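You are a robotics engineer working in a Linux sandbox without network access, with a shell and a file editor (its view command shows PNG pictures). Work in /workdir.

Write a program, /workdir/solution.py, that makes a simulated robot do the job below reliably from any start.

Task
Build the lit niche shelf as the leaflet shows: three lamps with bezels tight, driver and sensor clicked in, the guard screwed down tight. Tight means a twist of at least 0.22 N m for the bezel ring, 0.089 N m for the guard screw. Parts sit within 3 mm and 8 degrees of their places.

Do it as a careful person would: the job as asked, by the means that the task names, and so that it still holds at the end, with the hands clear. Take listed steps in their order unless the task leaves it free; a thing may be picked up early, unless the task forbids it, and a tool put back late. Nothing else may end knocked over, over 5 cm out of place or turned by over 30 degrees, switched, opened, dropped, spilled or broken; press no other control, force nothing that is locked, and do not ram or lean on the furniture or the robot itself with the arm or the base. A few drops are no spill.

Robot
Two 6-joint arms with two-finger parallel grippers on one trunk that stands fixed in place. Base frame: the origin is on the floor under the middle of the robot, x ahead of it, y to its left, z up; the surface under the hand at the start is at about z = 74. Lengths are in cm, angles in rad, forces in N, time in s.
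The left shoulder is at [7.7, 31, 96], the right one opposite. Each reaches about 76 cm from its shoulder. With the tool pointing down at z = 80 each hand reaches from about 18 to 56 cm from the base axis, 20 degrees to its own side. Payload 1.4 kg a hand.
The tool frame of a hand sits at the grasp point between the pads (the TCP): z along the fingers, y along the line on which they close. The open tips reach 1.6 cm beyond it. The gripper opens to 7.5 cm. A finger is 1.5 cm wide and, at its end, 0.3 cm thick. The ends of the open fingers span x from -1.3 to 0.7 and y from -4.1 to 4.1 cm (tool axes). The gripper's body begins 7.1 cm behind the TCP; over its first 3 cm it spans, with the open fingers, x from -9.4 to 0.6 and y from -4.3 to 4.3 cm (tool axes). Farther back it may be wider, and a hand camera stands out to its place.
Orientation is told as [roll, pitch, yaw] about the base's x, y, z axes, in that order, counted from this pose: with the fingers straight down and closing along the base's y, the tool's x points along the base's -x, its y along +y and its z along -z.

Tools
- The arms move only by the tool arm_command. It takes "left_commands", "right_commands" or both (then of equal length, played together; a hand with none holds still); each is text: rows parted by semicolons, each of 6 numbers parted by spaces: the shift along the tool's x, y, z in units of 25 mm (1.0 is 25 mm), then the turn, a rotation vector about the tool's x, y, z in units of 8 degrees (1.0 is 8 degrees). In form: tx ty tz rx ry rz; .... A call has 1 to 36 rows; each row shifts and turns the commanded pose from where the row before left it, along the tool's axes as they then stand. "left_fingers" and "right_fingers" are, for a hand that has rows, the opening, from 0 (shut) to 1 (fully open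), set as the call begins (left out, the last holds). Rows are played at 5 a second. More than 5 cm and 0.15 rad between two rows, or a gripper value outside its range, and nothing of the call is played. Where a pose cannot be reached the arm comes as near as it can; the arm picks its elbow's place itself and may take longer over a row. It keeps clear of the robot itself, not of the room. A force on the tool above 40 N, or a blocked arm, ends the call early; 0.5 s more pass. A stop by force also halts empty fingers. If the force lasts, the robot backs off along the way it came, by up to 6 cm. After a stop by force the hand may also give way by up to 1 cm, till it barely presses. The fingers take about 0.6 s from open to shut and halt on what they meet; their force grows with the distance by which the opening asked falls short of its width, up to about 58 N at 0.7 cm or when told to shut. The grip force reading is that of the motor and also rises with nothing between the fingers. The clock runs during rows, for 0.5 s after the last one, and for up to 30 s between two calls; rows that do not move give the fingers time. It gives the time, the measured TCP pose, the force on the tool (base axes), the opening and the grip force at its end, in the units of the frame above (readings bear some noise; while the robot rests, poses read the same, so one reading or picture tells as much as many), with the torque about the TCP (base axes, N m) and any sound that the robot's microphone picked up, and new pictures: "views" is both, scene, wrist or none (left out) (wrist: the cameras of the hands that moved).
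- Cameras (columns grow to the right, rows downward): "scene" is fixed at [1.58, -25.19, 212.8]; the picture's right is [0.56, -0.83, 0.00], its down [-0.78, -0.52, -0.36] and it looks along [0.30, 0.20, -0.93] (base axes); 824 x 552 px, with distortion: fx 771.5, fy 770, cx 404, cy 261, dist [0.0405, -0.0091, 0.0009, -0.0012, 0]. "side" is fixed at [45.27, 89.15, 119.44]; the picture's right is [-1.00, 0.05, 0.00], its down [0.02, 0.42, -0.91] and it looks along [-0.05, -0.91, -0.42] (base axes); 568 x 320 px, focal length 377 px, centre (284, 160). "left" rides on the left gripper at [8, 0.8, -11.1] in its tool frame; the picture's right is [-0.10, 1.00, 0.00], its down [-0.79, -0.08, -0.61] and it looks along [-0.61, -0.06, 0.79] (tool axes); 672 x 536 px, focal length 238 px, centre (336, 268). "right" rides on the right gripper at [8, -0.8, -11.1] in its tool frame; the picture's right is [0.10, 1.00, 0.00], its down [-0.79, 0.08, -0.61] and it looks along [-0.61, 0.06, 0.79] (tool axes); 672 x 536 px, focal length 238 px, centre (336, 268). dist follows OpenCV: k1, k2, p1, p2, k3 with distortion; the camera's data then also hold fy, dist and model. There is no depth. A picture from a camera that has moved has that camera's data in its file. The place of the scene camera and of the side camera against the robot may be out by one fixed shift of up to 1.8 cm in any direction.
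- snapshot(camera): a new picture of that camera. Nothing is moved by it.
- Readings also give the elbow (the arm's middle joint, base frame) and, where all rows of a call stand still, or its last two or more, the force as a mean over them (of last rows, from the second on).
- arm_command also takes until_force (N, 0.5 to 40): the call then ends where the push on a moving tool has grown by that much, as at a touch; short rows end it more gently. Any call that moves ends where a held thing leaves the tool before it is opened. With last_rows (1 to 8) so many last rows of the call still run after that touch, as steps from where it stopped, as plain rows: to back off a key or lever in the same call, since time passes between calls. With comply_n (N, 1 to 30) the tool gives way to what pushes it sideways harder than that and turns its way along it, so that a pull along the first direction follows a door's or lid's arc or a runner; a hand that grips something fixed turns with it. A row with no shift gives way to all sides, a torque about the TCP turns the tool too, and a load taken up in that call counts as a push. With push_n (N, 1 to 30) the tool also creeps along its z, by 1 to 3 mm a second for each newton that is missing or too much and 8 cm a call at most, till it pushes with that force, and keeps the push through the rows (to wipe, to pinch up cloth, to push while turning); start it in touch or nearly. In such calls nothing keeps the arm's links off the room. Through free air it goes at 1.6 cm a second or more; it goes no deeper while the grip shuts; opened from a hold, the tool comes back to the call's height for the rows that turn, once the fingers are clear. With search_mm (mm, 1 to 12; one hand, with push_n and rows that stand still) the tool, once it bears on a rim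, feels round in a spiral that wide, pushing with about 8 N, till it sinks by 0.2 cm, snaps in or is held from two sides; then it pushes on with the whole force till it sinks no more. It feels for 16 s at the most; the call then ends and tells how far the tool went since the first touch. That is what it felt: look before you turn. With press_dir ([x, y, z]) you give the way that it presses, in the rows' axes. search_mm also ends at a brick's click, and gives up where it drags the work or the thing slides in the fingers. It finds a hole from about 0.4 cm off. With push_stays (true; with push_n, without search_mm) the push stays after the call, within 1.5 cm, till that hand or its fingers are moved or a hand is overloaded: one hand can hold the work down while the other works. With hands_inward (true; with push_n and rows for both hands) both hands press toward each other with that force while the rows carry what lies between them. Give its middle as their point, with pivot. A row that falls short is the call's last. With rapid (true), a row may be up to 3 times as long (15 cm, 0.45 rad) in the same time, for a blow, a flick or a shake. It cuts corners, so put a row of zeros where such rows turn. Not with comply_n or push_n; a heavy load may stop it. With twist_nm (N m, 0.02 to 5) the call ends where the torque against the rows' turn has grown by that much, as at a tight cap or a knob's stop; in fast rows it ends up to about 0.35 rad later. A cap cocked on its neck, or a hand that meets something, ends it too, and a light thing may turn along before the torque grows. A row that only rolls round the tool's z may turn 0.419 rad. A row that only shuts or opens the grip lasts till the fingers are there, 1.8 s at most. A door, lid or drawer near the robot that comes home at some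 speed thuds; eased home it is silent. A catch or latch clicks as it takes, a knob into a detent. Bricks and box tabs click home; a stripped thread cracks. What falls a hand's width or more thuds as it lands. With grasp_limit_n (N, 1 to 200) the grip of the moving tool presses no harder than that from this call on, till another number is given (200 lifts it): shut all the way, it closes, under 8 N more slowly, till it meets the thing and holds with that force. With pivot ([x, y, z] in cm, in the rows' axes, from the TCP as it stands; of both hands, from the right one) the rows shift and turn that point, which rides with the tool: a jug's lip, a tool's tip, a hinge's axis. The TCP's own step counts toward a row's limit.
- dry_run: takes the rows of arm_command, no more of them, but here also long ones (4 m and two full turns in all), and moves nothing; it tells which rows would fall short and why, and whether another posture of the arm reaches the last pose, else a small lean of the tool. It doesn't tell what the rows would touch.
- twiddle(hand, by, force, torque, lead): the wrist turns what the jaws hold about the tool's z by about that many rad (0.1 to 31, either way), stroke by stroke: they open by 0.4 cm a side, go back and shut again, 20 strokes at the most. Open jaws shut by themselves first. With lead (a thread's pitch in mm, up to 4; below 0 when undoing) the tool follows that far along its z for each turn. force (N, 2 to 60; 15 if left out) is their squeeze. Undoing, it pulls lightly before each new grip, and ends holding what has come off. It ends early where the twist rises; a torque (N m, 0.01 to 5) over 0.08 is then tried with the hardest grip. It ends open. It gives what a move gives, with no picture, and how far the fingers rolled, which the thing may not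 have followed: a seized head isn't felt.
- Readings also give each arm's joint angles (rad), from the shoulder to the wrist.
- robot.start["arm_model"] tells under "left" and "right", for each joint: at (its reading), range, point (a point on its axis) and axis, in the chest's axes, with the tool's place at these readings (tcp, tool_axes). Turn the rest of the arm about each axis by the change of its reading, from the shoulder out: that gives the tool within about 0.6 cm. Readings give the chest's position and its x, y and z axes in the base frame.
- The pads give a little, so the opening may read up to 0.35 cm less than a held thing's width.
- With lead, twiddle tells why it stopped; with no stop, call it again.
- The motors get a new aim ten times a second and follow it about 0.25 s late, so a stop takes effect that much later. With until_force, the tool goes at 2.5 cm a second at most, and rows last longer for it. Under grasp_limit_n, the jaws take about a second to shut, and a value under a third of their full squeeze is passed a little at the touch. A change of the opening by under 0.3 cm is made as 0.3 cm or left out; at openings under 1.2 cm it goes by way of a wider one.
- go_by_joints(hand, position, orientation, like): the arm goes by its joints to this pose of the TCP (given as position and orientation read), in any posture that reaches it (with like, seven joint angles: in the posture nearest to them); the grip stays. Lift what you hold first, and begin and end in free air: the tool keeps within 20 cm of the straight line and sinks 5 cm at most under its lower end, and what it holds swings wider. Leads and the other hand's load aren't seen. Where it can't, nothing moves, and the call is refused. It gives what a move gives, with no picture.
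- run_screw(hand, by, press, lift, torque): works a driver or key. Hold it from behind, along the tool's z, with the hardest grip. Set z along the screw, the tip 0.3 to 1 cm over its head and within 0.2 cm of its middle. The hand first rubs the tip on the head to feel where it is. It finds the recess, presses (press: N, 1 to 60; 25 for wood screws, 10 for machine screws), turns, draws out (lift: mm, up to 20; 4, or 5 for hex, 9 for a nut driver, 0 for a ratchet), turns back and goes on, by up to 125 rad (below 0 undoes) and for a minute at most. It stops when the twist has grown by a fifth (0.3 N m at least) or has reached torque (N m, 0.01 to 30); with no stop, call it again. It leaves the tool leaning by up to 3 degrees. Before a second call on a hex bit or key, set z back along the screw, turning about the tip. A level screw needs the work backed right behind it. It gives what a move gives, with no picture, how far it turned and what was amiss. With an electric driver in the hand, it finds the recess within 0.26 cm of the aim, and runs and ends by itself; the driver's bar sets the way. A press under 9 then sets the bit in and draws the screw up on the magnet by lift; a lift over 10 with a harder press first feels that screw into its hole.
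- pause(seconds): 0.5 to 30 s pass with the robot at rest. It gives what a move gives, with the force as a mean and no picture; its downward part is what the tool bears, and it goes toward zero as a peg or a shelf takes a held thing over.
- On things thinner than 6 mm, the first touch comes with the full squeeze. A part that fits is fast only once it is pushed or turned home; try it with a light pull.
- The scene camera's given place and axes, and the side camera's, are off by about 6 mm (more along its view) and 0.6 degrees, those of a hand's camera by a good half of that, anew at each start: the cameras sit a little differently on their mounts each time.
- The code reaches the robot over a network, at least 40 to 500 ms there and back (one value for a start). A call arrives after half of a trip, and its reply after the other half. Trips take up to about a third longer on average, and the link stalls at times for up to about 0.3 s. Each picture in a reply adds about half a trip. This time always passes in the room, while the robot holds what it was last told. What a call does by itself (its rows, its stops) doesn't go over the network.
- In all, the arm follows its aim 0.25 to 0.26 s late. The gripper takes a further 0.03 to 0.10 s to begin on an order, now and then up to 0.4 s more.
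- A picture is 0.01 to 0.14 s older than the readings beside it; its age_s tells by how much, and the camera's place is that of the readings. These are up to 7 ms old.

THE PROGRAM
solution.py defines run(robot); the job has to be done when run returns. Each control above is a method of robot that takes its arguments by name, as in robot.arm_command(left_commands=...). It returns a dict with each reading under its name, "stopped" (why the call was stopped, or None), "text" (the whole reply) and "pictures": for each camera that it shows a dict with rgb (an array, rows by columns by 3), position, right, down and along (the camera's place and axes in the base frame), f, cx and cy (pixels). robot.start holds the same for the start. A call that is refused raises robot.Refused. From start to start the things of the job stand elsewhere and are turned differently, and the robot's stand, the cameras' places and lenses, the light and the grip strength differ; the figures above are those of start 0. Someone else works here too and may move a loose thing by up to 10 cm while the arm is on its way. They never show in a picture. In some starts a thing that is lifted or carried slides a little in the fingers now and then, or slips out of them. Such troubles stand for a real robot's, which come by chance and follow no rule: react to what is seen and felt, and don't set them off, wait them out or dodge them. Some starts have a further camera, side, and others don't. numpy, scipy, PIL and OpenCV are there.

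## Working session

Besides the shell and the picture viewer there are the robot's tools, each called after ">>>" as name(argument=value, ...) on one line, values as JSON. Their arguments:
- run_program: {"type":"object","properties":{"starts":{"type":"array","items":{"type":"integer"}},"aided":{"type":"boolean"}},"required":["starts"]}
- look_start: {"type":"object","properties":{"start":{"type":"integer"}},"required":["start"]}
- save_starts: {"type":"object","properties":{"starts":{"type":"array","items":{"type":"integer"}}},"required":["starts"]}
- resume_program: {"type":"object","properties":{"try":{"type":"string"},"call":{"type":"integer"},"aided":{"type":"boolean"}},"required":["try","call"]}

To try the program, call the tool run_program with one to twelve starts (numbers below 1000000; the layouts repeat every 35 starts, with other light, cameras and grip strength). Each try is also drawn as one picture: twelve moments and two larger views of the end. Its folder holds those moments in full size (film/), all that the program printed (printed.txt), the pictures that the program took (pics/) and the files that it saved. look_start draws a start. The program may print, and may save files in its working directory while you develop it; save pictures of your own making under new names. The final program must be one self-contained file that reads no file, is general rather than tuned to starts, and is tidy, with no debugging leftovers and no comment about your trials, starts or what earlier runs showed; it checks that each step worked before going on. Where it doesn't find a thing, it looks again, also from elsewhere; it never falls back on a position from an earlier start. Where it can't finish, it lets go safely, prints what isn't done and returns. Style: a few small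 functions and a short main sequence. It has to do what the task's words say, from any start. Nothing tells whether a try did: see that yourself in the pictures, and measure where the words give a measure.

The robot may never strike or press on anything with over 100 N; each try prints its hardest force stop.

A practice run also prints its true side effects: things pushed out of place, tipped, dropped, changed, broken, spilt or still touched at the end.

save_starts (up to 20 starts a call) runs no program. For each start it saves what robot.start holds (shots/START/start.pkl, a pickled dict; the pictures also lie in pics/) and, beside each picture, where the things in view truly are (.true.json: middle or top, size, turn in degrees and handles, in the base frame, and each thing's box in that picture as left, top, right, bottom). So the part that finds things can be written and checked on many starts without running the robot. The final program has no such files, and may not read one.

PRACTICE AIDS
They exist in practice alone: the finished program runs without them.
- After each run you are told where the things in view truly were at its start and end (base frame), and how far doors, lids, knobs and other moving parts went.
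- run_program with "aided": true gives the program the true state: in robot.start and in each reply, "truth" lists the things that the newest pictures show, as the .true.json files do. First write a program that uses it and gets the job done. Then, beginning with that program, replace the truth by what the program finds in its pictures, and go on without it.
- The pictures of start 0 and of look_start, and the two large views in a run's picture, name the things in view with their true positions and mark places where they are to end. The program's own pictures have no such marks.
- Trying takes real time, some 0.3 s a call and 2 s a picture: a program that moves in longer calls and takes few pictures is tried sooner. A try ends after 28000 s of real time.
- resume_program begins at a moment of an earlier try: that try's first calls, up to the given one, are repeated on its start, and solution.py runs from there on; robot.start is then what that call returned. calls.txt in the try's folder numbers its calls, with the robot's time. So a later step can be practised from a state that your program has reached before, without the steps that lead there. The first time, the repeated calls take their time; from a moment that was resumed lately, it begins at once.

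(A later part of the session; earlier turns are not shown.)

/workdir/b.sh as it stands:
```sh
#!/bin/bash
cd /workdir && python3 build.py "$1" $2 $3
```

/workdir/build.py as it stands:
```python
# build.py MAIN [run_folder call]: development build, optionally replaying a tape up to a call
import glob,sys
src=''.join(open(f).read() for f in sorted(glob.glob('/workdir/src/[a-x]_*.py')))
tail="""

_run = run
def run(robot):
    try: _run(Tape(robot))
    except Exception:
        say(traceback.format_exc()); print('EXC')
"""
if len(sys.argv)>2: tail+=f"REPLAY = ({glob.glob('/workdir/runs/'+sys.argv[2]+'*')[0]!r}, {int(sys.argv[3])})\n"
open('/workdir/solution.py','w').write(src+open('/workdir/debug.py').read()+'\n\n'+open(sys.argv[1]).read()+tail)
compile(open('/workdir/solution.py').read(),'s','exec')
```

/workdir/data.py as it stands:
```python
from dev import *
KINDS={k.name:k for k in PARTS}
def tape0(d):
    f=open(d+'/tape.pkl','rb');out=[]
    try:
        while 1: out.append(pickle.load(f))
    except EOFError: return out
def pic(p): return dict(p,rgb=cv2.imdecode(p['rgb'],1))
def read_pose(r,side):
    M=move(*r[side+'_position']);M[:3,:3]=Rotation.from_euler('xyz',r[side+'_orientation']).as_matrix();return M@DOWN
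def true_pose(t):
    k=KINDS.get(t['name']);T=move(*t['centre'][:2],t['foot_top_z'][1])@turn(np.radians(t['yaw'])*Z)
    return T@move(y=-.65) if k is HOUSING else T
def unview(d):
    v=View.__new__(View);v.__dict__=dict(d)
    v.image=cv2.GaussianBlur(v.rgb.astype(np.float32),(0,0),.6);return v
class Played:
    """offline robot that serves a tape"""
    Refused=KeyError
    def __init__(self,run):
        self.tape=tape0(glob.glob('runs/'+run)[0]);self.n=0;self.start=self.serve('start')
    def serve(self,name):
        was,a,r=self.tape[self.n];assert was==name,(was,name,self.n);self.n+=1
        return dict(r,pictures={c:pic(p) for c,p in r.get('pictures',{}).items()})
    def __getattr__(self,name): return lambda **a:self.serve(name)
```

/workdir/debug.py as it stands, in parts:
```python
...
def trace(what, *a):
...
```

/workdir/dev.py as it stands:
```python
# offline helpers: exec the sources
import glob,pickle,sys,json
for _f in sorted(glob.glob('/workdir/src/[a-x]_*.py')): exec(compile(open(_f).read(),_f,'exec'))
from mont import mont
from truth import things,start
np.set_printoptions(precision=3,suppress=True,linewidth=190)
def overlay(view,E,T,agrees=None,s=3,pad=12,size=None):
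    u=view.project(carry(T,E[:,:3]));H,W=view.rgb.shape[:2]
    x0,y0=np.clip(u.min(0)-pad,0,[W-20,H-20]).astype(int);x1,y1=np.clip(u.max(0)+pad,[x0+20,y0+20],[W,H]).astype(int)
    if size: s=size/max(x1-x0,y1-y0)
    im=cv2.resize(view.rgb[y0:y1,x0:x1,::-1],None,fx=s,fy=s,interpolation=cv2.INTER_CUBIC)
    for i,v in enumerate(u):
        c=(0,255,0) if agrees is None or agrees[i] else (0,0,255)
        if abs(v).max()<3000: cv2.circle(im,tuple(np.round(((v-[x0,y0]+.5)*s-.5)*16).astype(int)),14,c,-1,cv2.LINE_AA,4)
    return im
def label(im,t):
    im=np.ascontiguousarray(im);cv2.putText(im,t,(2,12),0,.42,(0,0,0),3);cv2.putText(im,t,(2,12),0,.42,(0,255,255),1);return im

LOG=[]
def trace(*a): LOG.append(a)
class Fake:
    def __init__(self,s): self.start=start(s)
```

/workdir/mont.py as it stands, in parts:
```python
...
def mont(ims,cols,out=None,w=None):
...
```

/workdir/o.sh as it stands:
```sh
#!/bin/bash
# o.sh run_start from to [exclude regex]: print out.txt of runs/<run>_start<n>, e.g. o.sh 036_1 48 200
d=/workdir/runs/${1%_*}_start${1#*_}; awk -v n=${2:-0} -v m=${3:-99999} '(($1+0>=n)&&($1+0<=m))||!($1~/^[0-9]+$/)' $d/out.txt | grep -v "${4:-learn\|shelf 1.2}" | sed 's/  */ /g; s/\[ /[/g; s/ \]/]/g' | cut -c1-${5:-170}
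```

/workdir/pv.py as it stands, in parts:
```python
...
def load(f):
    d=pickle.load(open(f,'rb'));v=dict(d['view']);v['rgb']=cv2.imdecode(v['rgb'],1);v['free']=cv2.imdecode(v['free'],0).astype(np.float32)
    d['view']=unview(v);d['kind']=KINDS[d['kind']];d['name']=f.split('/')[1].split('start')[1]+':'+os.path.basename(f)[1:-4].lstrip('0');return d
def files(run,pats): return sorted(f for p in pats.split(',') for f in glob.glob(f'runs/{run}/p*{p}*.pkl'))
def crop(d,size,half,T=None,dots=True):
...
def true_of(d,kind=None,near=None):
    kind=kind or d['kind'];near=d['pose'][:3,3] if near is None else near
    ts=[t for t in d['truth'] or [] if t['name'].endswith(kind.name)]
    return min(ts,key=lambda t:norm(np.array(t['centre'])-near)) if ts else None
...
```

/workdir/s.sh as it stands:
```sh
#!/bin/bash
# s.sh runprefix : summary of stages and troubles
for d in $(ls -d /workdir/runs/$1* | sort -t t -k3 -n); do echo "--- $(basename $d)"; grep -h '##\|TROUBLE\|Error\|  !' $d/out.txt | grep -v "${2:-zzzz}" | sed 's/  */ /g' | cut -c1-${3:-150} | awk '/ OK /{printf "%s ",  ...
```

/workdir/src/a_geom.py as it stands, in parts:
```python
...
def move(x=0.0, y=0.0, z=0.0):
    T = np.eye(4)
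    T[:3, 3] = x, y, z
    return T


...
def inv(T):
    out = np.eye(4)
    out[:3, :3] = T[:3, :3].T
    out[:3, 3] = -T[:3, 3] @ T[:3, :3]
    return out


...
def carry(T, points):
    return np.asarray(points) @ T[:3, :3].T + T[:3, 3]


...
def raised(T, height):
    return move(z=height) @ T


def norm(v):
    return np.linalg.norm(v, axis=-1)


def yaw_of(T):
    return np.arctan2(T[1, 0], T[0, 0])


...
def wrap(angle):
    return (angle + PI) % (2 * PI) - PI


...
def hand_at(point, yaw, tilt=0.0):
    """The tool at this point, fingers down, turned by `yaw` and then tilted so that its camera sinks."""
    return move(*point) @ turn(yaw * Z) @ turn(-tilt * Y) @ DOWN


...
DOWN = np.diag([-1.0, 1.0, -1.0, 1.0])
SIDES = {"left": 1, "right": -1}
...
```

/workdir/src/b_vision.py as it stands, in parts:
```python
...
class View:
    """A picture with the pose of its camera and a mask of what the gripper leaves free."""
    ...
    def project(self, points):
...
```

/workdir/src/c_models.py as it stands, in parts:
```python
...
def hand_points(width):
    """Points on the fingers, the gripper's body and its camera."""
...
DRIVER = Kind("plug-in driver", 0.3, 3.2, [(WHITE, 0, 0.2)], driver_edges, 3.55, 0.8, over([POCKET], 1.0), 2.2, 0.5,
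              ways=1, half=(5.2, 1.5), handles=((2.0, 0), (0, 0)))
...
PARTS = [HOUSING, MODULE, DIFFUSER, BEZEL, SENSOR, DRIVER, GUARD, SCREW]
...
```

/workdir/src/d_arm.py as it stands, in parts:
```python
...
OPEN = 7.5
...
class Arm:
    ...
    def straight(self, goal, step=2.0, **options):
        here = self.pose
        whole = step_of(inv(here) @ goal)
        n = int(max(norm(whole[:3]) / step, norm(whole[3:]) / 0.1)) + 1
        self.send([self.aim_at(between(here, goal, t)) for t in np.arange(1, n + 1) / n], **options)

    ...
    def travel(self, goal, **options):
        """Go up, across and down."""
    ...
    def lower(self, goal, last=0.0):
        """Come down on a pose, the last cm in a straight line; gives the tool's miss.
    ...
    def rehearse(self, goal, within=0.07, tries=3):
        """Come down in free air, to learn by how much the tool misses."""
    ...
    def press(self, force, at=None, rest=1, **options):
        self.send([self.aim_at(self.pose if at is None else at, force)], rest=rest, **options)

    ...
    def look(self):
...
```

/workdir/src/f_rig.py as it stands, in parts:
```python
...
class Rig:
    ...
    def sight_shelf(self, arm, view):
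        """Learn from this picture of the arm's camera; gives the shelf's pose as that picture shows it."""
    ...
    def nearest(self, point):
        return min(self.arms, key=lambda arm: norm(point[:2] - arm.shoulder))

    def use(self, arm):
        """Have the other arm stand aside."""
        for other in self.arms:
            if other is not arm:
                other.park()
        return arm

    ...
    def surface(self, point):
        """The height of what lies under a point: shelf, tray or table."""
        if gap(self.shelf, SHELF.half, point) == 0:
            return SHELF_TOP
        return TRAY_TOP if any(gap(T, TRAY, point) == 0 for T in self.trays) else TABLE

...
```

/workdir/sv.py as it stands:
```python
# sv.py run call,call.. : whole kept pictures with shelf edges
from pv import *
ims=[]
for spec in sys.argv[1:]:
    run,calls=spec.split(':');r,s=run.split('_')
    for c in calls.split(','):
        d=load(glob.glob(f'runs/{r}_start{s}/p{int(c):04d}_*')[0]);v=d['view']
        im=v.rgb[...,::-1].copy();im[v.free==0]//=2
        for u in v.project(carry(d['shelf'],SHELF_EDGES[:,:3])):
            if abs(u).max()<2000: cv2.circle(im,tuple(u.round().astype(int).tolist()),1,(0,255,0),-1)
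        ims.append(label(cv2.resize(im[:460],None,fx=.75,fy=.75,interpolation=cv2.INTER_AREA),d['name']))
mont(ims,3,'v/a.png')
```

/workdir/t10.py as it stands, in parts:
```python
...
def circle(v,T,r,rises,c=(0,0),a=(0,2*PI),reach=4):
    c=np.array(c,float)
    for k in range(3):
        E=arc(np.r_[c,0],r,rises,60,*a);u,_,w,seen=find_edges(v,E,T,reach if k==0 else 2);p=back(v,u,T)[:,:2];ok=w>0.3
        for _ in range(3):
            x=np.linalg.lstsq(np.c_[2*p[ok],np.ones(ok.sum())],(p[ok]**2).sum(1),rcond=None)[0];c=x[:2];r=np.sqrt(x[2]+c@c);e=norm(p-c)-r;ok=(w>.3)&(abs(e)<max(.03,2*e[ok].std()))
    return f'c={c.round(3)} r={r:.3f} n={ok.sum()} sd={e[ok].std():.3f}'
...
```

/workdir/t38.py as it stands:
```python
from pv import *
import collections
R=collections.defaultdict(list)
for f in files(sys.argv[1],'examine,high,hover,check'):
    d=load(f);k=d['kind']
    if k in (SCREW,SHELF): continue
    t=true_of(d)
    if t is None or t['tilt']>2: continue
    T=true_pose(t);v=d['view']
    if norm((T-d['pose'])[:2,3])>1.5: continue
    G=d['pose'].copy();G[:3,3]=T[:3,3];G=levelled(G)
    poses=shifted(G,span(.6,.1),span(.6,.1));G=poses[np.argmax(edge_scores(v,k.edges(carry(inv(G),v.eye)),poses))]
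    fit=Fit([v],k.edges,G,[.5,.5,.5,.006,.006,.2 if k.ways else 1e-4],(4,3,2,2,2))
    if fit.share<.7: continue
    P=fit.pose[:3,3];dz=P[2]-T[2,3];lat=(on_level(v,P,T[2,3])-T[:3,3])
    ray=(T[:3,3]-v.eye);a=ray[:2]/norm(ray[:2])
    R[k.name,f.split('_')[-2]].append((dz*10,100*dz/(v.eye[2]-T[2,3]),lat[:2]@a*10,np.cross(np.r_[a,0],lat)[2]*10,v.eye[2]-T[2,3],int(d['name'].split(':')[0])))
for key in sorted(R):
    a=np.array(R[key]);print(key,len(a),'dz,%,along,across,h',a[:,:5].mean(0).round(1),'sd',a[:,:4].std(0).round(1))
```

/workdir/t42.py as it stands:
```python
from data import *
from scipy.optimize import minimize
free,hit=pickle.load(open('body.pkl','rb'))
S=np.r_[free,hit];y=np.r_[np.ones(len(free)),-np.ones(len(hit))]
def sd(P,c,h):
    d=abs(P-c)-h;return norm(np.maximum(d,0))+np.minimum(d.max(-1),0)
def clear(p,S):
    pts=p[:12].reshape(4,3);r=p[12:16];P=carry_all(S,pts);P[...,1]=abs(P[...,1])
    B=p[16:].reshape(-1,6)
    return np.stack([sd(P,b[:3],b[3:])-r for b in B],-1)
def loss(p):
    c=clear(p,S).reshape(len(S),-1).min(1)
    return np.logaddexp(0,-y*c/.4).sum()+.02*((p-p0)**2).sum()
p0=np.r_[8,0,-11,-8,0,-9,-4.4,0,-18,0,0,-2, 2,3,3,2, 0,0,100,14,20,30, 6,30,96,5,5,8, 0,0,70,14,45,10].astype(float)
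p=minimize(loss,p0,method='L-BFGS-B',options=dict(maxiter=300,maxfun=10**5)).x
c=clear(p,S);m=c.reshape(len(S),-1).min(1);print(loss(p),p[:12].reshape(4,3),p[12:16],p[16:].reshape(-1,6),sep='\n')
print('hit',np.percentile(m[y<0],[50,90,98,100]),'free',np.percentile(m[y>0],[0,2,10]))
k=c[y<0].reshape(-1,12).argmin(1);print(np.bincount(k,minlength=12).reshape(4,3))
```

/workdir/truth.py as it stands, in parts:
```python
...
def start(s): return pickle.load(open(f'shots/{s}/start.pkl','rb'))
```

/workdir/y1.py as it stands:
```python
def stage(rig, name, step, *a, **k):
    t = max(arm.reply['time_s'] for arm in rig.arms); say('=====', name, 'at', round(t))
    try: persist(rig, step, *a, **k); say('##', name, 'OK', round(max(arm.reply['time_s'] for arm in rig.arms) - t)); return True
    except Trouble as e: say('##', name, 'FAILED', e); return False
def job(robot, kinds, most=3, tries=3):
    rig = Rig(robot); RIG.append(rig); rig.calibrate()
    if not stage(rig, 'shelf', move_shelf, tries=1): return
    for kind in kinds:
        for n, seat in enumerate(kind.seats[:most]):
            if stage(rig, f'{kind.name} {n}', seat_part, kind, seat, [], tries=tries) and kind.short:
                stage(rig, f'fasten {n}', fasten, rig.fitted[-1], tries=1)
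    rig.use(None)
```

View /workdir/v/a.png

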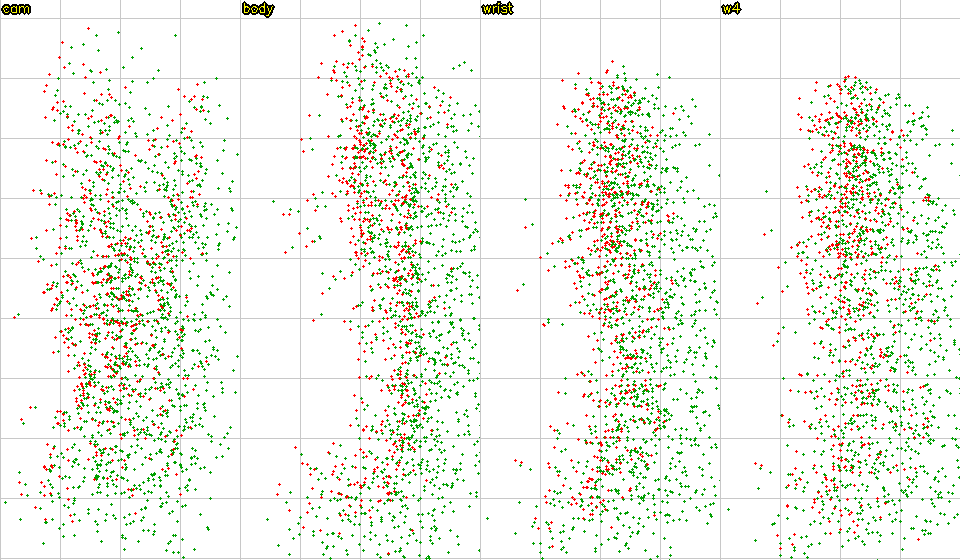

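```bash
cd /workdir && rm -f v/a.png; python3 sv.py 036_8:65,78,180,220 036_4:488 036_1:315
```

```text
(no output)
```

View /workdir/v/a.png

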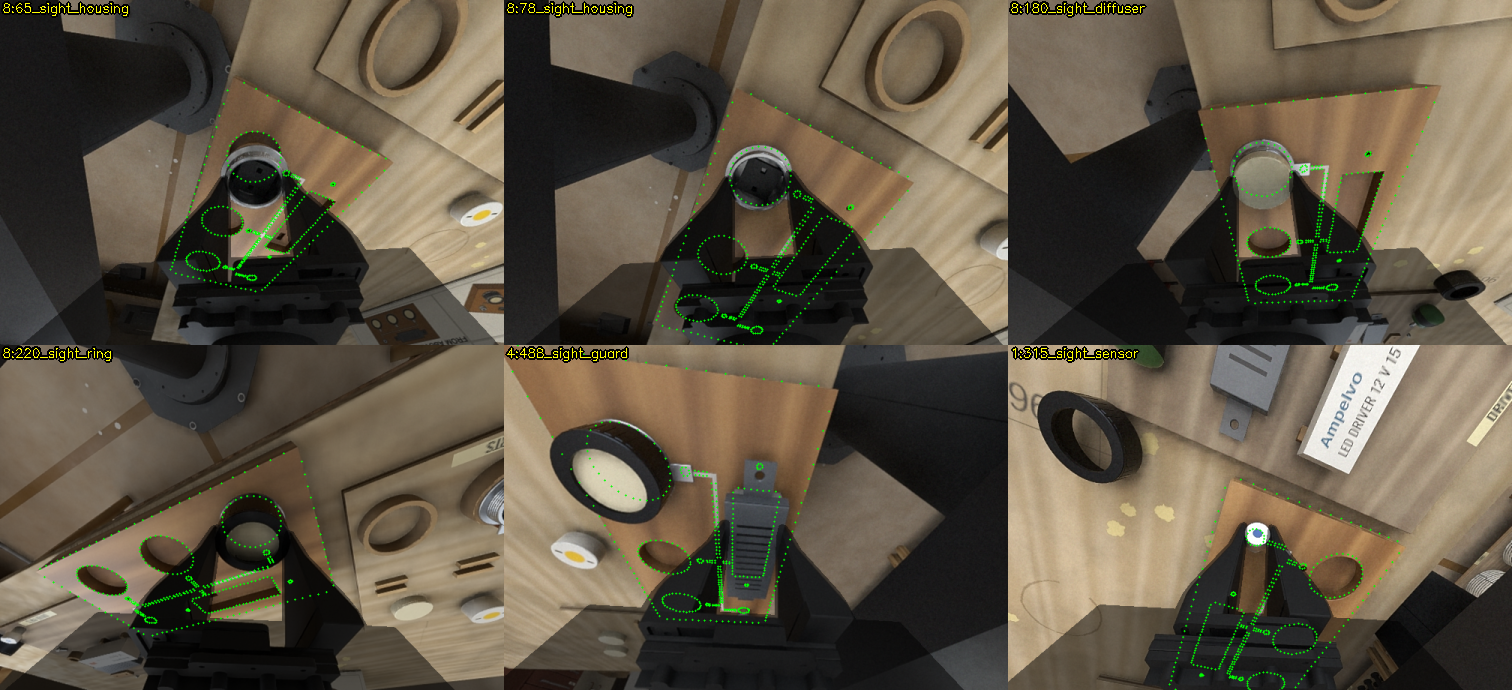

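```bash
cd /workdir && cat > t43.py <<'E'
# in-hand truth vs belief for 'sight' pictures
from pv import *
for f in files(sys.argv[1],sys.argv[2]):
    d=load(f);t=true_of(d)
    if t is None: continue
    T=true_pose(t);H=d['hand'];R=H[:3,:3]
    tab=carry(inv(H),carry(T,[0,3.7,-1]))
    print(d['name'],'belief-truth (tool axes, mm)',((d['pose']-T)[:3,3]@R*10).round(1),'yaw',np.degrees(wrap(yaw_of(d['pose'])-yaw_of(T))).round(),'tilt',t['tilt'],'true yaw in hand',np.degrees(wrap(yaw_of(T)-yaw_of(H@DOWN))).round(),'w',d['width'])
E
python3 t43.py '036*' 'sight_housing' | cut -c1-150
```

```text
0:67_sight_housing belief-truth (tool axes, mm) [-0.7  0.4  3.5] yaw 1.0 tilt 0 true yaw in hand -121.0 w 4.8
0:71_sight_housing belief-truth (tool axes, mm) [-2.2  0.   2.7] yaw 1.0 tilt 1 true yaw in hand -121.0 w 4.8
0:73_sight_housing belief-truth (tool axes, mm) [-1.1 -0.2  2.7] yaw 0.0 tilt 1 true yaw in hand -122.0 w 4.8
1:64_sight_housing belief-truth (tool axes, mm) [-1.2  0.3  2.2] yaw 1.0 tilt 0 true yaw in hand -76.0 w 4.81
1:68_sight_housing belief-truth (tool axes, mm) [-1.1  0.1  1.8] yaw -0.0 tilt 1 true yaw in hand -75.0 w 4.81
1:70_sight_housing belief-truth (tool axes, mm) [-0.6  0.3  2.2] yaw -0.0 tilt 0 true yaw in hand -76.0 w 4.81
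4:65_sight_housing belief-truth (tool axes, mm) [2.3 1.4 3.7] yaw 2.0 tilt 0 true yaw in hand -152.0 w 4.82
4:68_sight_housing belief-truth (tool axes, mm) [-2.2  1.5  3.8] yaw -28.0 tilt 1 true yaw in hand -151.0 w 4.82
4:71_sight_housing belief-truth (tool axes, mm) [-1.1  2.1  6.8] yaw -37.0 tilt 7 true yaw in hand -150.0 w 4.82
4:75_sight_housing belief-truth (tool axes, mm) [-0.3  2.1  2.9] yaw 1.0 tilt 2 true yaw in hand -150.0 w 4.82
4:78_sight_housing belief-truth (tool axes, mm) [1.5 1.6 4.1] yaw 13.0 tilt 1 true yaw in hand -150.0 w 4.82
4:80_sight_housing belief-truth (tool axes, mm) [-0.   2.3  4. ] yaw 14.0 tilt 4 true yaw in hand -150.0 w 4.82
4:82_sight_housing belief-truth (tool axes, mm) [-1.8  2.   4. ] yaw 1.0 tilt 4 true yaw in hand -149.0 w 4.79
8:65_sight_housing belief-truth (tool axes, mm) [2.1 0.2 3.6] yaw 0.0 tilt 0 true yaw in hand -30.0 w 4.82
8:68_sight_housing belief-truth (tool axes, mm) [-1.5 -1.3  3. ] yaw 18.0 tilt 1 true yaw in hand -30.0 w 4.82
8:71_sight_housing belief-truth (tool axes, mm) [ 1.5 -0.2  8.8] yaw 39.0 tilt 8 true yaw in hand -32.0 w 4.81
8:75_sight_housing belief-truth (tool axes, mm) [ 0.4 -1.4  2.5] yaw 36.0 tilt 1 true yaw in hand -31.0 w 4.81
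8:78_sight_housing belief-truth (tool axes, mm) [ 0.2 -2.   3.2] yaw 3.0 tilt 3 true yaw in hand -32.0 w 4.81
8:103_sight_housing belief-truth (tool axes, mm) [0.7 0.9 2.6] yaw 0.0 tilt 0 true yaw in hand -90.0 w 4.86
8:107_sight_housing belief-truth (tool axes, mm) [ 1.  -0.2  2.3] yaw 0.0 tilt 1 true yaw in hand -91.0 w 4.86
8:109_sight_housing belief-truth (tool axes, mm) [0.6 0.8 2.3] yaw 0.0 tilt 0 true yaw in hand -90.0 w 4.86
9:66_sight_housing belief-truth (tool axes, mm) [-1.  -0.1  3.6] yaw -0.0 tilt 0 true yaw in hand -150.0 w 4.8
9:70_sight_housing belief-truth (tool axes, mm) [-1.6 -0.9  3.3] yaw -23.0 tilt 1 true yaw in hand -150.0 w 4.8
9:73_sight_housing belief-truth (tool axes, mm) [-0.8 -0.7  6.4] yaw -30.0 tilt 6 true yaw in hand -149.0 w 4.8
9:77_sight_housing belief-truth (tool axes, mm) [-2.5 -1.9  3.4] yaw -29.0 tilt 2 true yaw in hand -149.0 w 4.8
9:80_sight_housing belief-truth (tool axes, mm) [-1.3 -0.6  4.2] yaw -48.0 tilt 2 true yaw in hand -149.0 w 4.8
9:82_sight_housing belief-truth (tool axes, mm) [-0.8 -2.3  2.4] yaw -48.0 tilt 3 true yaw in hand -148.0 w 4.8
9:85_sight_housing belief-truth (tool axes, mm) [-1.1 -0.3  3.2] yaw -50.0 tilt 3 true yaw in hand -149.0 w 4.8
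9:88_sight_housing belief-truth (tool axes, mm) [-2.6 -0.4  2.2] yaw -1.0 tilt 3 true yaw in hand -148.0 w 4.8
9:91_sight_housing belief-truth (tool axes, mm) [-1.2 -0.3  4.4] yaw -4.0 tilt 3 true yaw in hand -149.0 w 4.8
9:94_sight_housing belief-truth (tool axes, mm) [-2.3 -0.9  3.9] yaw 0.0 tilt 5 true yaw in hand -149.0 w 4.8
9:96_sight_housing belief-truth (tool axes, mm) [-2.6 -0.4  4.1] yaw -1.0 tilt 5 true yaw in hand -148.0 w 4.8
```

```bash
cd /workdir && F='learn\|shelf 1.2\|rehearse\|track'; ./o.sh 036_4 291 320 "$F"; echo ...; ./o.sh 036_4 340 346 "$F"; ./o.sh 036_4 396 464 "$F" | grep -v load; ./o.sh 036_9 259 306 'learn\|shelf 1.2\|rehearse'
```

```text
 295 examine touch sensor right [42.91 -26.82 76.] 0.82 [-0.64 -0.38 1.04] tilt 0.0
 295 plan touch sensor [42.27 -27.19 78.14] tilt 0.0 right direct 5.5 best 4.1 take 0.0 hand tilt 0.0 [30. -7.25 76.2]
 301 lowered [0.6 -0.3 0.31 0.17 -0.17 -0.09]
 303 shut 2.04 31.7
 306 load False 0.52 16 [0.37 0.02 -0.22 -0.02 -0.89 0.]
 315 examine touch sensor right [30.08 -7.19 74.92] 0.82 [0.11 0.01 -0.11] tilt 0.0
 315 plan touch sensor [30.19 -7.18 75.91] tilt 0.0 left direct 0.0 best 0.0 take 0.0 hand tilt 0.0 None
...
 340 off seat [-1.2 1.36 2.66] [0.38 -0.43 0.3]
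 342 load False 1.0 33 [0.19 -0.04 0. 0.02 -3.68 -0.]
 342 off seat [-4.02 0.94 0.47] [-1.7 1.45 0.18]
 346 check touch sensor [-3.35 0.74 0.] 8.093330984666807 [0.01 0.02 -0.05]
 346 TROUBLE the touch sensor does not sit right
 396 off seat [1.57 0.88 5.66] [-0.11 0.1 -0.]
 398 off seat [-0.63 0.6 0.58] [0.27 0.21 -0.17]
 402 check touch sensor [-0.43 0.42 0.] 1.3687080054661749 [-0.01 0.01 0.05]
 402 ## touch sensor 0 OK 321
 402 ===== fasten 0 at 1230
 409 press 6 [1. -0.97 -2.69] [0.3, 0.5, 4.2] False
 410 press 12 [1.08 -1.03 -3.09] [0.7, -0.6, 9.5] False
 411 press 17 [0.98 -0.98 -3.39] [-0.9, 0.5, 13.4] False
 412 press 22 [0.85 -0.95 -3.89] [0.8, -0.1, 16.7] False
 413 press 26 [0.83 -0.94 -4.19] [0.6, 0.0, 20.5] False
 414 ! 1255.6 left ['heard: snap']
 414 press 30 [0.84 -0.97 -5.19] [-0.9, 0.7, 23.7] True
 417 check touch sensor [-0.41 0.11 0.] 10.254938080670826 [0.11 0.14 -0.]
 417 ## fasten 0 OK 30
 417 ===== plug-in driver 0 at 1260
 422 examine plug-in driver right [45.69 -16.56 76.5] 0.91 [-0.21 -0.36 0.2] tilt 0.0
 422 plan plug-in driver [45.48 -16.92 78.3] tilt 0.0 right direct 0.9 best 0.9 take 0.5 hand tilt 6.0 None
 428 lowered [0.3 -0.47 -1.5 -0.17 0.19 -0.15]
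 430 shut 3.53 30.8
 438 off seat [1.33 -0.04 -0.94] [0.05 -0.18 -0.36]
 439 off seat [-0.06 0.25 -0.9] [0.01 -0.42 -0.15]
 443 check plug-in driver [0.13 -2.68 0.] -1.4963983674915937 [0.04 -0.18 -0.24]
 443 ## plug-in driver 0 OK 72
 443 ===== fasten 0 at 1332
 452 press 6 [0.07 1.02 -4.43] [-0.2, 0.3, 4.3] False
 453 press 12 [0.04 1.05 -4.93] [-0.2, 1.2, 9.1] False
 454 press 17 [0.01 1.29 -6.02] [0.8, 0.5, 14.2] False
 455 press 22 [0.01 1.29 -6.42] [1.1, -0.2, 18.6] False
 456 press 26 [-0.1 1.37 -6.82] [-1.1, 0.6, 20.5] False
 457 press 30 [-0.1 1.37 -7.13] [0.2, 0.9, 24.6] False
 458 press 33 [-0.16 1.42 -7.33] [0.5, 0.4, 26.1] False
 459 press 36 [-1.29 2.47 -8.12] [0.0, -0.4, 30.8] False
 461 TROUBLE the plug-in driver does not click in
 464 ## fasten 0 FAILED the plug-in driver does not click in
 464 ===== driver guard 0 at 1378
 263 examine touch sensor right [41.67 -32.02 76.] 0.8 [-0.46 -0.38 1.05] tilt 0.0
 263 plan touch sensor [41.21 -32.4 78.15] tilt 0.0 right direct 3.3 best 3.3 take 0.4 hand tilt 18.0 None
 265 track touch sensor 0.86 [0.57 0.05 -1.16] tilt 0.0
 268 track touch sensor 0.86 [0.01 0.02 -0.05] tilt 0.0
 269 lowered [-0.43 0.58 0.76 0.04 0.07 0.11]
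 271 shut 2.05 28.2
 274 load False 0.88 28 [0.35 0.06 -1.03 0.02 -3.56 0.01]
 277 load False 0.81 26 [0.27 -0.02 -0.48 0.02 -0.38 0.01]
 278 ! 827.3 right ["right hand out of reach, approached as far as the arm can: row 14 (row 14: the arm would meet the robot's body; short by 0.4 cm and 0.0 rad)"]
 278 TROUBLE the right arm was stopped: None
 283 load False 0.81 26 [0.49 0.01 0.26 -0.03 4.03 -0.01]
 293 examine touch sensor right [27.94 -13.44 74.92] 0.84 [0.11 0.01 -0.05] tilt 0.0
 293 plan touch sensor [28.06 -13.43 75.98] tilt 0.0 left direct 0.1 best 0.1 take 0.1 hand tilt 0.0 None
 298 track touch sensor 0.86 [0.28 0.02 0.8] tilt 0.0
 301 track touch sensor 0.64 [0.42 0.22 1.12] tilt 0.0
 302 lowered [-0.18 -0.65 -0.28 0.12 -0.08 -0.13]
 303 shut 0.0 45.6
 303 TROUBLE the fingers did not get the touch sensor
 306 ## touch sensor 0 FAILED the fingers did not get the touch sensor
 306 ===== plug-in driver 0 at 902
```

```bash
cd /workdir && F='learn\|shelf 1.2\|rehearse\|track'; ./o.sh 036_8 286 412 "$F"
```

```text
 290 examine touch sensor right [33.03 -36.87 76.] 0.82 [-0.71 -0.19 1.23] tilt 0.0
 290 plan touch sensor [32.32 -37.06 78.33] tilt 0.0 right direct 0.0 best 0.0 take 0.0 hand tilt 0.0 None
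 296 lowered [-0.61 0.18 0.32 -0.01 0.01 0.07]
 298 shut 2.07 31.4
 301 load False 0.74 23 [-1.82 -0.02 -1.39 -0. -7.69 -0.]
 305 load False 0.81 25 [0.23 -0.07 -0.41 -0. -0.64 -0.]
 306 off seat [2.02 -1.32 2.65] [0.12 -0.13 -0.21]
 308 load False 0.84 26 [0.37 0.01 -0.27 0. 1.2 0.]
 308 off seat [1.1 -0.82 2.58] [0.22 1.2 -0.34]
 312 load False 0.9 28 [0.13 -0.02 -0.42 -0. -1.69 -0.]
 313 off seat [0.78 0.46 1.93] [0.22 -0.31 0.19]
 315 load False 0.81 25 [0.2 -0.02 -0.17 -0.02 0.84 -0.]
 315 off seat [0.4 -0.54 2.09] [0.28 0.71 -0.17]
 319 check touch sensor [-1.07 0.26 0.] 7.940223951837027 [0.04 -0.05 0.01]
 319 ## touch sensor 0 OK 84
 319 ===== fasten 0 at 842
 326 press 6 [0.41 -0.4 -3.34] [-1.1, 1.0, 4.7] False
 327 press 12 [0.23 -0.18 -4.23] [-0.2, -0.7, 10.6] False
 328 press 17 [0.42 -0.26 -5.23] [0.1, -0.6, 15.1] False
 329 ! 863.5 right ['heard: snap']
 329 press 22 [-0.04 -0.04 -6.95] [0.4, 0.7, 19.6] True
 332 check touch sensor [-0.25 -0.28 0.] 6.800912257121325 [-0.01 0.13 -0.02]
 332 ## fasten 0 OK 25
 332 ===== plug-in driver 0 at 867
 337 examine plug-in driver right [43.93 -25.77 76.5] 0.91 [-0.06 -0.2 0.3] tilt 0.0
 337 plan plug-in driver [43.87 -25.97 78.4] tilt 0.0 right direct 0.1 best 0.1 take 0.0 hand tilt 0.0 None
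 342 lowered [0.74 -0.36 1.82 0.22 -0.34 -0.01]
 344 shut 3.54 31.0
 347 load False 0.87 53 [-0.7 -0.03 -2.37 0.02 -0.03 0.42]
 350 load False 0.89 54 [0.24 -0.02 -0.4 -0. 0.06 0.03]
 351 off seat [1.91 0.65 7.33] [0.18 0.39 -0.35]
 353 load False 0.74 46 [0.31 0.12 0.66 -0.06 -1.18 -0.83]
 353 off seat [-0.11 2.6 4.79] [0.27 1.54 0.52]
 357 load True 0.88 53 [-0.77 -0.11 -0.09 -0.2 -3.12 0.61]
 358 off seat [0.33 1.03 8.49] [-0.04 0.05 -0.02]
 360 load False 0.85 52 [-0.13 -0.03 -0.29 -0.1 -3.67 -0.25]
 360 off seat [0.37 2.1 6.47] [0.16 3.76 0.16]
 364 load False 0.89 54 [0.27 -0.02 -0.02 -0.02 -0.12 0.02]
 365 off seat [0.12 -1.13 -1.12] [0.25 -0.26 -0.]
 366 load False 0.89 54 [0. 0.01 -0.06 -0.03 0.01 -0.03]
 366 off seat [-0.23 -0.95 -0.9] [0.1 -0.18 -0.09]
 370 check plug-in driver [0.05 -3.09 0.] -0.5773547469885898 [0.2 0.26 -0.18]
 370 TROUBLE the plug-in driver does not sit right
 378 examine plug-in driver left [38.19 3.24 76.61] 0.95 [0.23 0.3 -0.1] tilt 0.0
 378 plan plug-in driver [38.42 3.54 78.11] tilt 0.0 left direct 32.4 best 32.4 take 19.6 hand tilt 36.0 None
 384 lowered [0.18 1.15 -0.36 0.08 0.14 0.07]
 386 shut 3.55 31.4
 389 load False 0.87 52 [0.74 -0. -1.22 0.01 2.61 0.01]
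 393 load False 0.87 52 [-0.06 0.01 -0.05 -0.03 0.17 -0.]
 394 off seat [-0.43 0.2 -1.94] [-0.13 0.03 -0.05]
 395 load False 0.87 52 [0.07 0.01 -0.18 -0.07 -0.15 -0.03]
 395 off seat [-0.63 -0.34 -0.75] [0.19 0.54 -0.03]
 399 check plug-in driver [-0.29 -0.36 0.] -1.526901588472498 [-0.04 0.14 -0.17]
 399 ## plug-in driver 0 OK 167
 399 ===== fasten 0 at 1034
 406 press 6 [-0. -0.09 -4.43] [-0.5, 0.2, 5.2] False
 407 press 12 [0.02 -0.86 -5.44] [4.6, -4.2, 11.2] False
 408 press 17 [0.13 -0.56 -6.64] [0.4, -1.0, 15.1] False
 409 ! 1056.8 left ['heard: snap']
 409 press 22 [-0.26 -0.16 -7.83] [-0.1, 0.7, 19.5] True
 412 check plug-in driver [0.04 -0.44 0.] 1.7366763444387345 [-0.05 0.01 -0.26]
 412 ## fasten 0 OK 27
 412 ===== driver guard 0 at 1060
```

```bash
cd /workdir && cat y1.py > y3.py && cat >> y3.py <<'E'
class Done(Exception): pass
def click_in(rig, kind, seat, offset):
    point = carry(rig.shelf @ raised(seat, kind.short), offset)
    arm = rig.use(rig.nearest(point))
    way = point[:2] - arm.shoulder
    hand = hand_at(1.55 * Z, np.arctan2(way[1], way[0]))
    arm.travel(raised(move(*point) @ hand, 2.5), width=0, grasp_limit_n=12)
    goal = move(*carry(rig.sight_shelf(arm, arm.look()) @ raised(seat, kind.short), offset)) @ hand
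    arm.rehearse(raised(goal, 0.6))
    arm.lower(raised(goal, -0.3), 0.4)
    arm.clicked = False
    for force in (6, 12, 17, 22, 26, 30, 33, 36, 38, 40, 42, 44, 46, 48):
        try: arm.press(force, goal)
        except Stopped: raise Done()
        trace("press", force, (arm.pose - goal)[:3, 3] * 10, arm.reply[arm.side + "_contact_force"], arm.clicked)
        if arm.clicked:
            break
    arm.press(0, goal)
    arm.straight(raised(goal, 3), width=OPEN)
    if kind is DRIVER: raise Done()
    return arm
def run(robot):
    try: job(robot, PARTS, 1, 2)
    except Done: pass
E
./b.sh y3.py 036_start4 459; sed -n 458,462p runs/036_start4/calls.txt | cut -c1-100
```

```text
458 1369.1 s arm_command
459 1370.5 s arm_command
460 1372.0 s arm_command
461 1373.3 s arm_command
462 1374.6 s arm_command
```

>>> resume_program(try="036_start4", call=459, aided=true)

```text
start 4: the program ran to its end; ended at 1405 s after 3 calls; force stops 0; side effects: none; picture: runs/038_start4/film.png
truly, at the start (base frame, cm): niche shelf middle [46.4, 7.1, 75.4], turned 13.0 degrees; lamp housing middle [38.3, 52.3, 76.2], turned -92.0 degrees; light module middle [47.1, 52.6, 76.2], turned -2.0 degrees; diffuser middle [58.6, 49.5, 75.5], turned 15.0 degrees; lamp housing middle [38.0, 43.3, 76.2], turned -91.0 degrees; light module middle [47.8, 43.0, 76.2], turned -91.0 degrees; diffuser middle [55.7, 40.6, 75.5], turned 98.0 degrees; lamp housing middle [37.8, 34.3, 76.2], turned -91.0 degrees; light module middle [47.6, 34.0, 76.2], turned -91.0 degrees; diffuser middle [60.4, 29.9, 75.2], turned -88.0 degrees; driver guard middle [52.3, -18.6, 75.5], turned -91.0 degrees; bezel ring middle [38.3, -12.3, 76.0], turned -156.0 degrees; bezel ring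 middle [37.2, -21.6, 76.0], turned -91.0 degrees; bezel ring middle [40.4, -35.0, 75.9], turned 64.0 degrees; plug-in driver middle [45.3, -16.5, 76.6], turned -91.0 degrees; touch sensor middle [42.7, -26.7, 76.0], turned 117.0 degrees
truly, at the end (base frame, cm): niche shelf middle [33.9, 12.2, 75.4], turned 91.0 degrees; lamp housing middle [37.6, 2.7, 76.7], turned 92.0 degrees; light module middle [47.1, 52.6, 76.2], turned -2.0 degrees; diffuser middle [58.6, 49.5, 75.5], turned 15.0 degrees; lamp housing middle [38.0, 43.3, 76.2], turned -91.0 degrees; light module middle [47.8, 43.0, 76.2], turned -91.0 degrees; diffuser middle [55.7, 40.6, 75.5], turned 98.0 degrees; lamp housing middle [37.8, 34.3, 76.2], turned -91.0 degrees; light module middle [48.0, 13.4, 75.2], turned -30.0 degrees; diffuser middle [38.2, 2.8, 78.6], turned -126.0 degrees; driver guard middle [52.3, -18.6, 75.5], turned -91.0 degrees; bezel ring middle [38.2, 2.7, 78.3], turned 18.0 degrees; bezel ring middle [37.2, -21.6, 76.0], turned -91.0 degrees; bezel ring middle [40.4, -35.0, 75.9], turned 64.0 degrees; plug-in driver middle [29.1, 8.9, 76.2], turned 91.0 degrees; touch sensor middle [28.9, 22.9, 76.7], turned -73.0 degrees
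```

```bash
cd /workdir; tail -6 runs/038_start4/out.txt | cut -c1-150
```

```text
 456    press 26 [-0.1  1.4 -6.8] [-1.1, 0.6, 20.5] False
 457    press 30 [-0.1  1.4 -7.1] [0.2, 0.9, 24.6] False
 458    press 33 [-0.2  1.4 -7.3] [0.5, 0.4, 26.1] False
 459    press 36 [-1.3  2.5 -8.1] [0.0, -0.4, 30.8] False
 460    ! 1401.8 left ['heard: snap']
 460    press 38 [-1.4  2.5 -9.4] [0.7, 0.5, 31.7] True
```

```bash
cd /workdir && rm -f v/a.png; cat > t44.py <<'E'
from pv import *
fs=[f for s,cs in ((4,(295,300,315,346,417)),(8,(290,301,332)),(9,(263,293,301)),(1,(308,315)),(0,(271,276))) for c in cs for f in glob.glob(f'runs/036_start{s}/p{c:04d}*')]
mont([crop(load(f),220,28,dots=False) for f in fs],5,'v/a.png')
E
python3 t44.py
```

```text
(no output)
```

View /workdir/v/a.png

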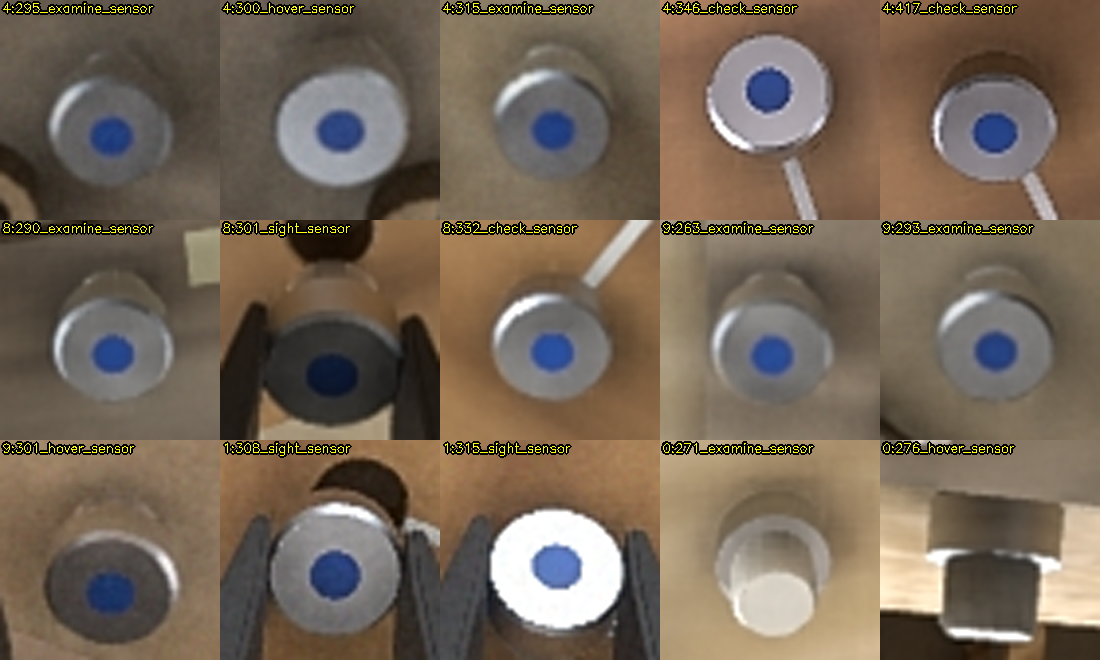

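```bash
cd /workdir && ./o.sh 036_0 195 206 | head -20;  ./o.sh 036_0 272 277 | head; rm -f v/a.png; python3 sv.py 036_0:204,276,290,296 2>&1 | tail -1; ls runs/036_start0/p020*
```

```text
 199 examine bezel ring right [37.34 -22.76 76.05] 0.96 [0.42 0.28 -0.24] tilt 0.0
 199 plan bezel ring [37.76 -22.48 76.96] tilt 0.0 right direct 0.0 best 0.0 take 0.0 hand tilt 0.0 None
 201 track bezel ring 0.97 [-0.07 0.09 -0.03] tilt 0.0
 202 rehearse [1.06 -1.1 0.56 0.2 -0.2 -0.07]
 203 rehearse [0.63 0.66 0.36 0.18 -0.01 -0.19]
 204 track bezel ring 0.97 [0. 0. 0.03] tilt 0.0
 205 lowered [12.7 2.55 20.65 -0.22 -2.94 0.22]
 205 TROUBLE the fingers met something beside the bezel ring
 File "solution.py", line 1693, in run
 try: _run(Tape(robot))
 ~~~~^^^^^^^^^^^^^
 File "solution.py", line 1688, in run
 def run(robot): job(robot, PARTS, 1, 2)
 ~~~^^^^^^^^^^^^^^^^^^^^
 File "solution.py", line 1687, in job
 rig.use(None)
 ~~~~~~~^^^^^^
 File "solution.py", line 991, in use
 other.park()
 ~~~~~~~~~~^^
 273 track touch sensor 0.74 [0.13 0.39 0.17] tilt 180.0
 274 rehearse [1.92 -1.46 2.98 0.25 -0.45 -0.39]
 275 rehearse [1.16 -0.66 2.66 -0.02 -0.5 0.38]
 276 track touch sensor 0.8 [0.09 -0.49 -0.21] tilt 180.0
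 277 lowered [7.09 -3.33 15.2 0.31 -1.31 0.03]
 277 TROUBLE the fingers met something beside the touch sensor
 File "solution.py", line 1693, in run
 try: _run(Tape(robot))
 ~~~~^^^^^^^^^^^^^
 File "solution.py", line 1688, in run
IndexError: list index out of range
runs/036_start0/p0201_high_ring.pkl
runs/036_start0/p0204_hover_ring.pkl
```

View /workdir/v/a.png

```text
The path /workdir/v/a.png does not exist. Please provide a valid path.
```

```bash
cd /workdir && rm -f v/a.png; python3 sv.py 036_0:204,276,290 2>&1 | tail -1; sed -i 's/||!(\$1~\/^\[0-9\]+\$\/)/||(m==99999 \&\& !($1~\/^[0-9]+$\/))/' o.sh; cat o.sh | tail -1
```

```text
d=/workdir/runs/${1%_*}_start${1#*_}; awk -v n=${2:-0} -v m=${3:-99999} '(($1+0>=n)&&($1+0<=m))||(m==99999 && !($1~/^[0-9]+$/))' $d/out.txt | grep -v "${4:-learn\|shelf 1.2}" | sed 's/  */ /g; s/\[ /[/g; s/ \]/]/g' | cut -c1-${5:-170}
```

View /workdir/v/a.png

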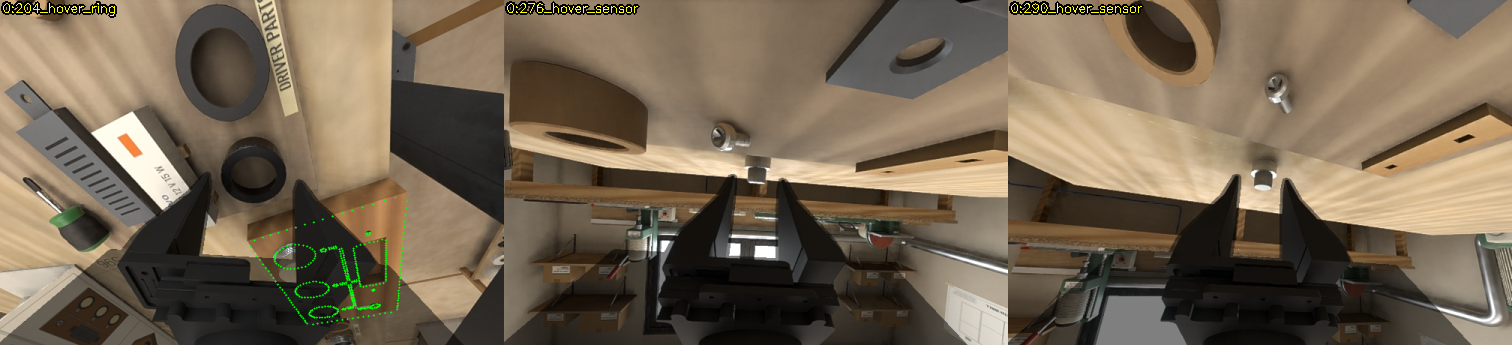

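```bash
cd /workdir && rm -f v/a.png; cat > t45.py <<'E'
from data import *
ims=[]
for s in (0,1,2,3,4,5,6,7,8,9):
    st=start(s)
    if 'side' not in st['pictures']: continue
    v=View(st['pictures']['side'])
    for side in SIDES:
        T=read_pose(st,side);u=v.project(carry(T,[2,0,-9]))
        if not(60<u[0]<500 and 40<u[1]<280): continue
        k=5;x0,y0=(u-[55,50]).astype(int);x0=max(x0,0);y0=max(y0,0);im=cv2.resize(v.rgb[y0:y0+100,x0:x0+110,::-1],None,fx=k,fy=k,interpolation=cv2.INTER_CUBIC)
        im=np.clip((im/255.)**.6*255,0,255).astype(np.uint8)
        for p in v.project(carry(T,np.r_[hand_points(7.5),[[8,0,-11.1]]])): cv2.circle(im,tuple(((p-[x0,y0]+.5)*k).astype(int).tolist()),2,(0,255,0),-1)
        ims.append(label(im,f'{s} {side} d={norm(v.eye-T[:3,3]):.0f}'))
print(len(ims));mont(ims[:3],3,'v/a.png')
E
python3 t45.py
```

```text
11
```

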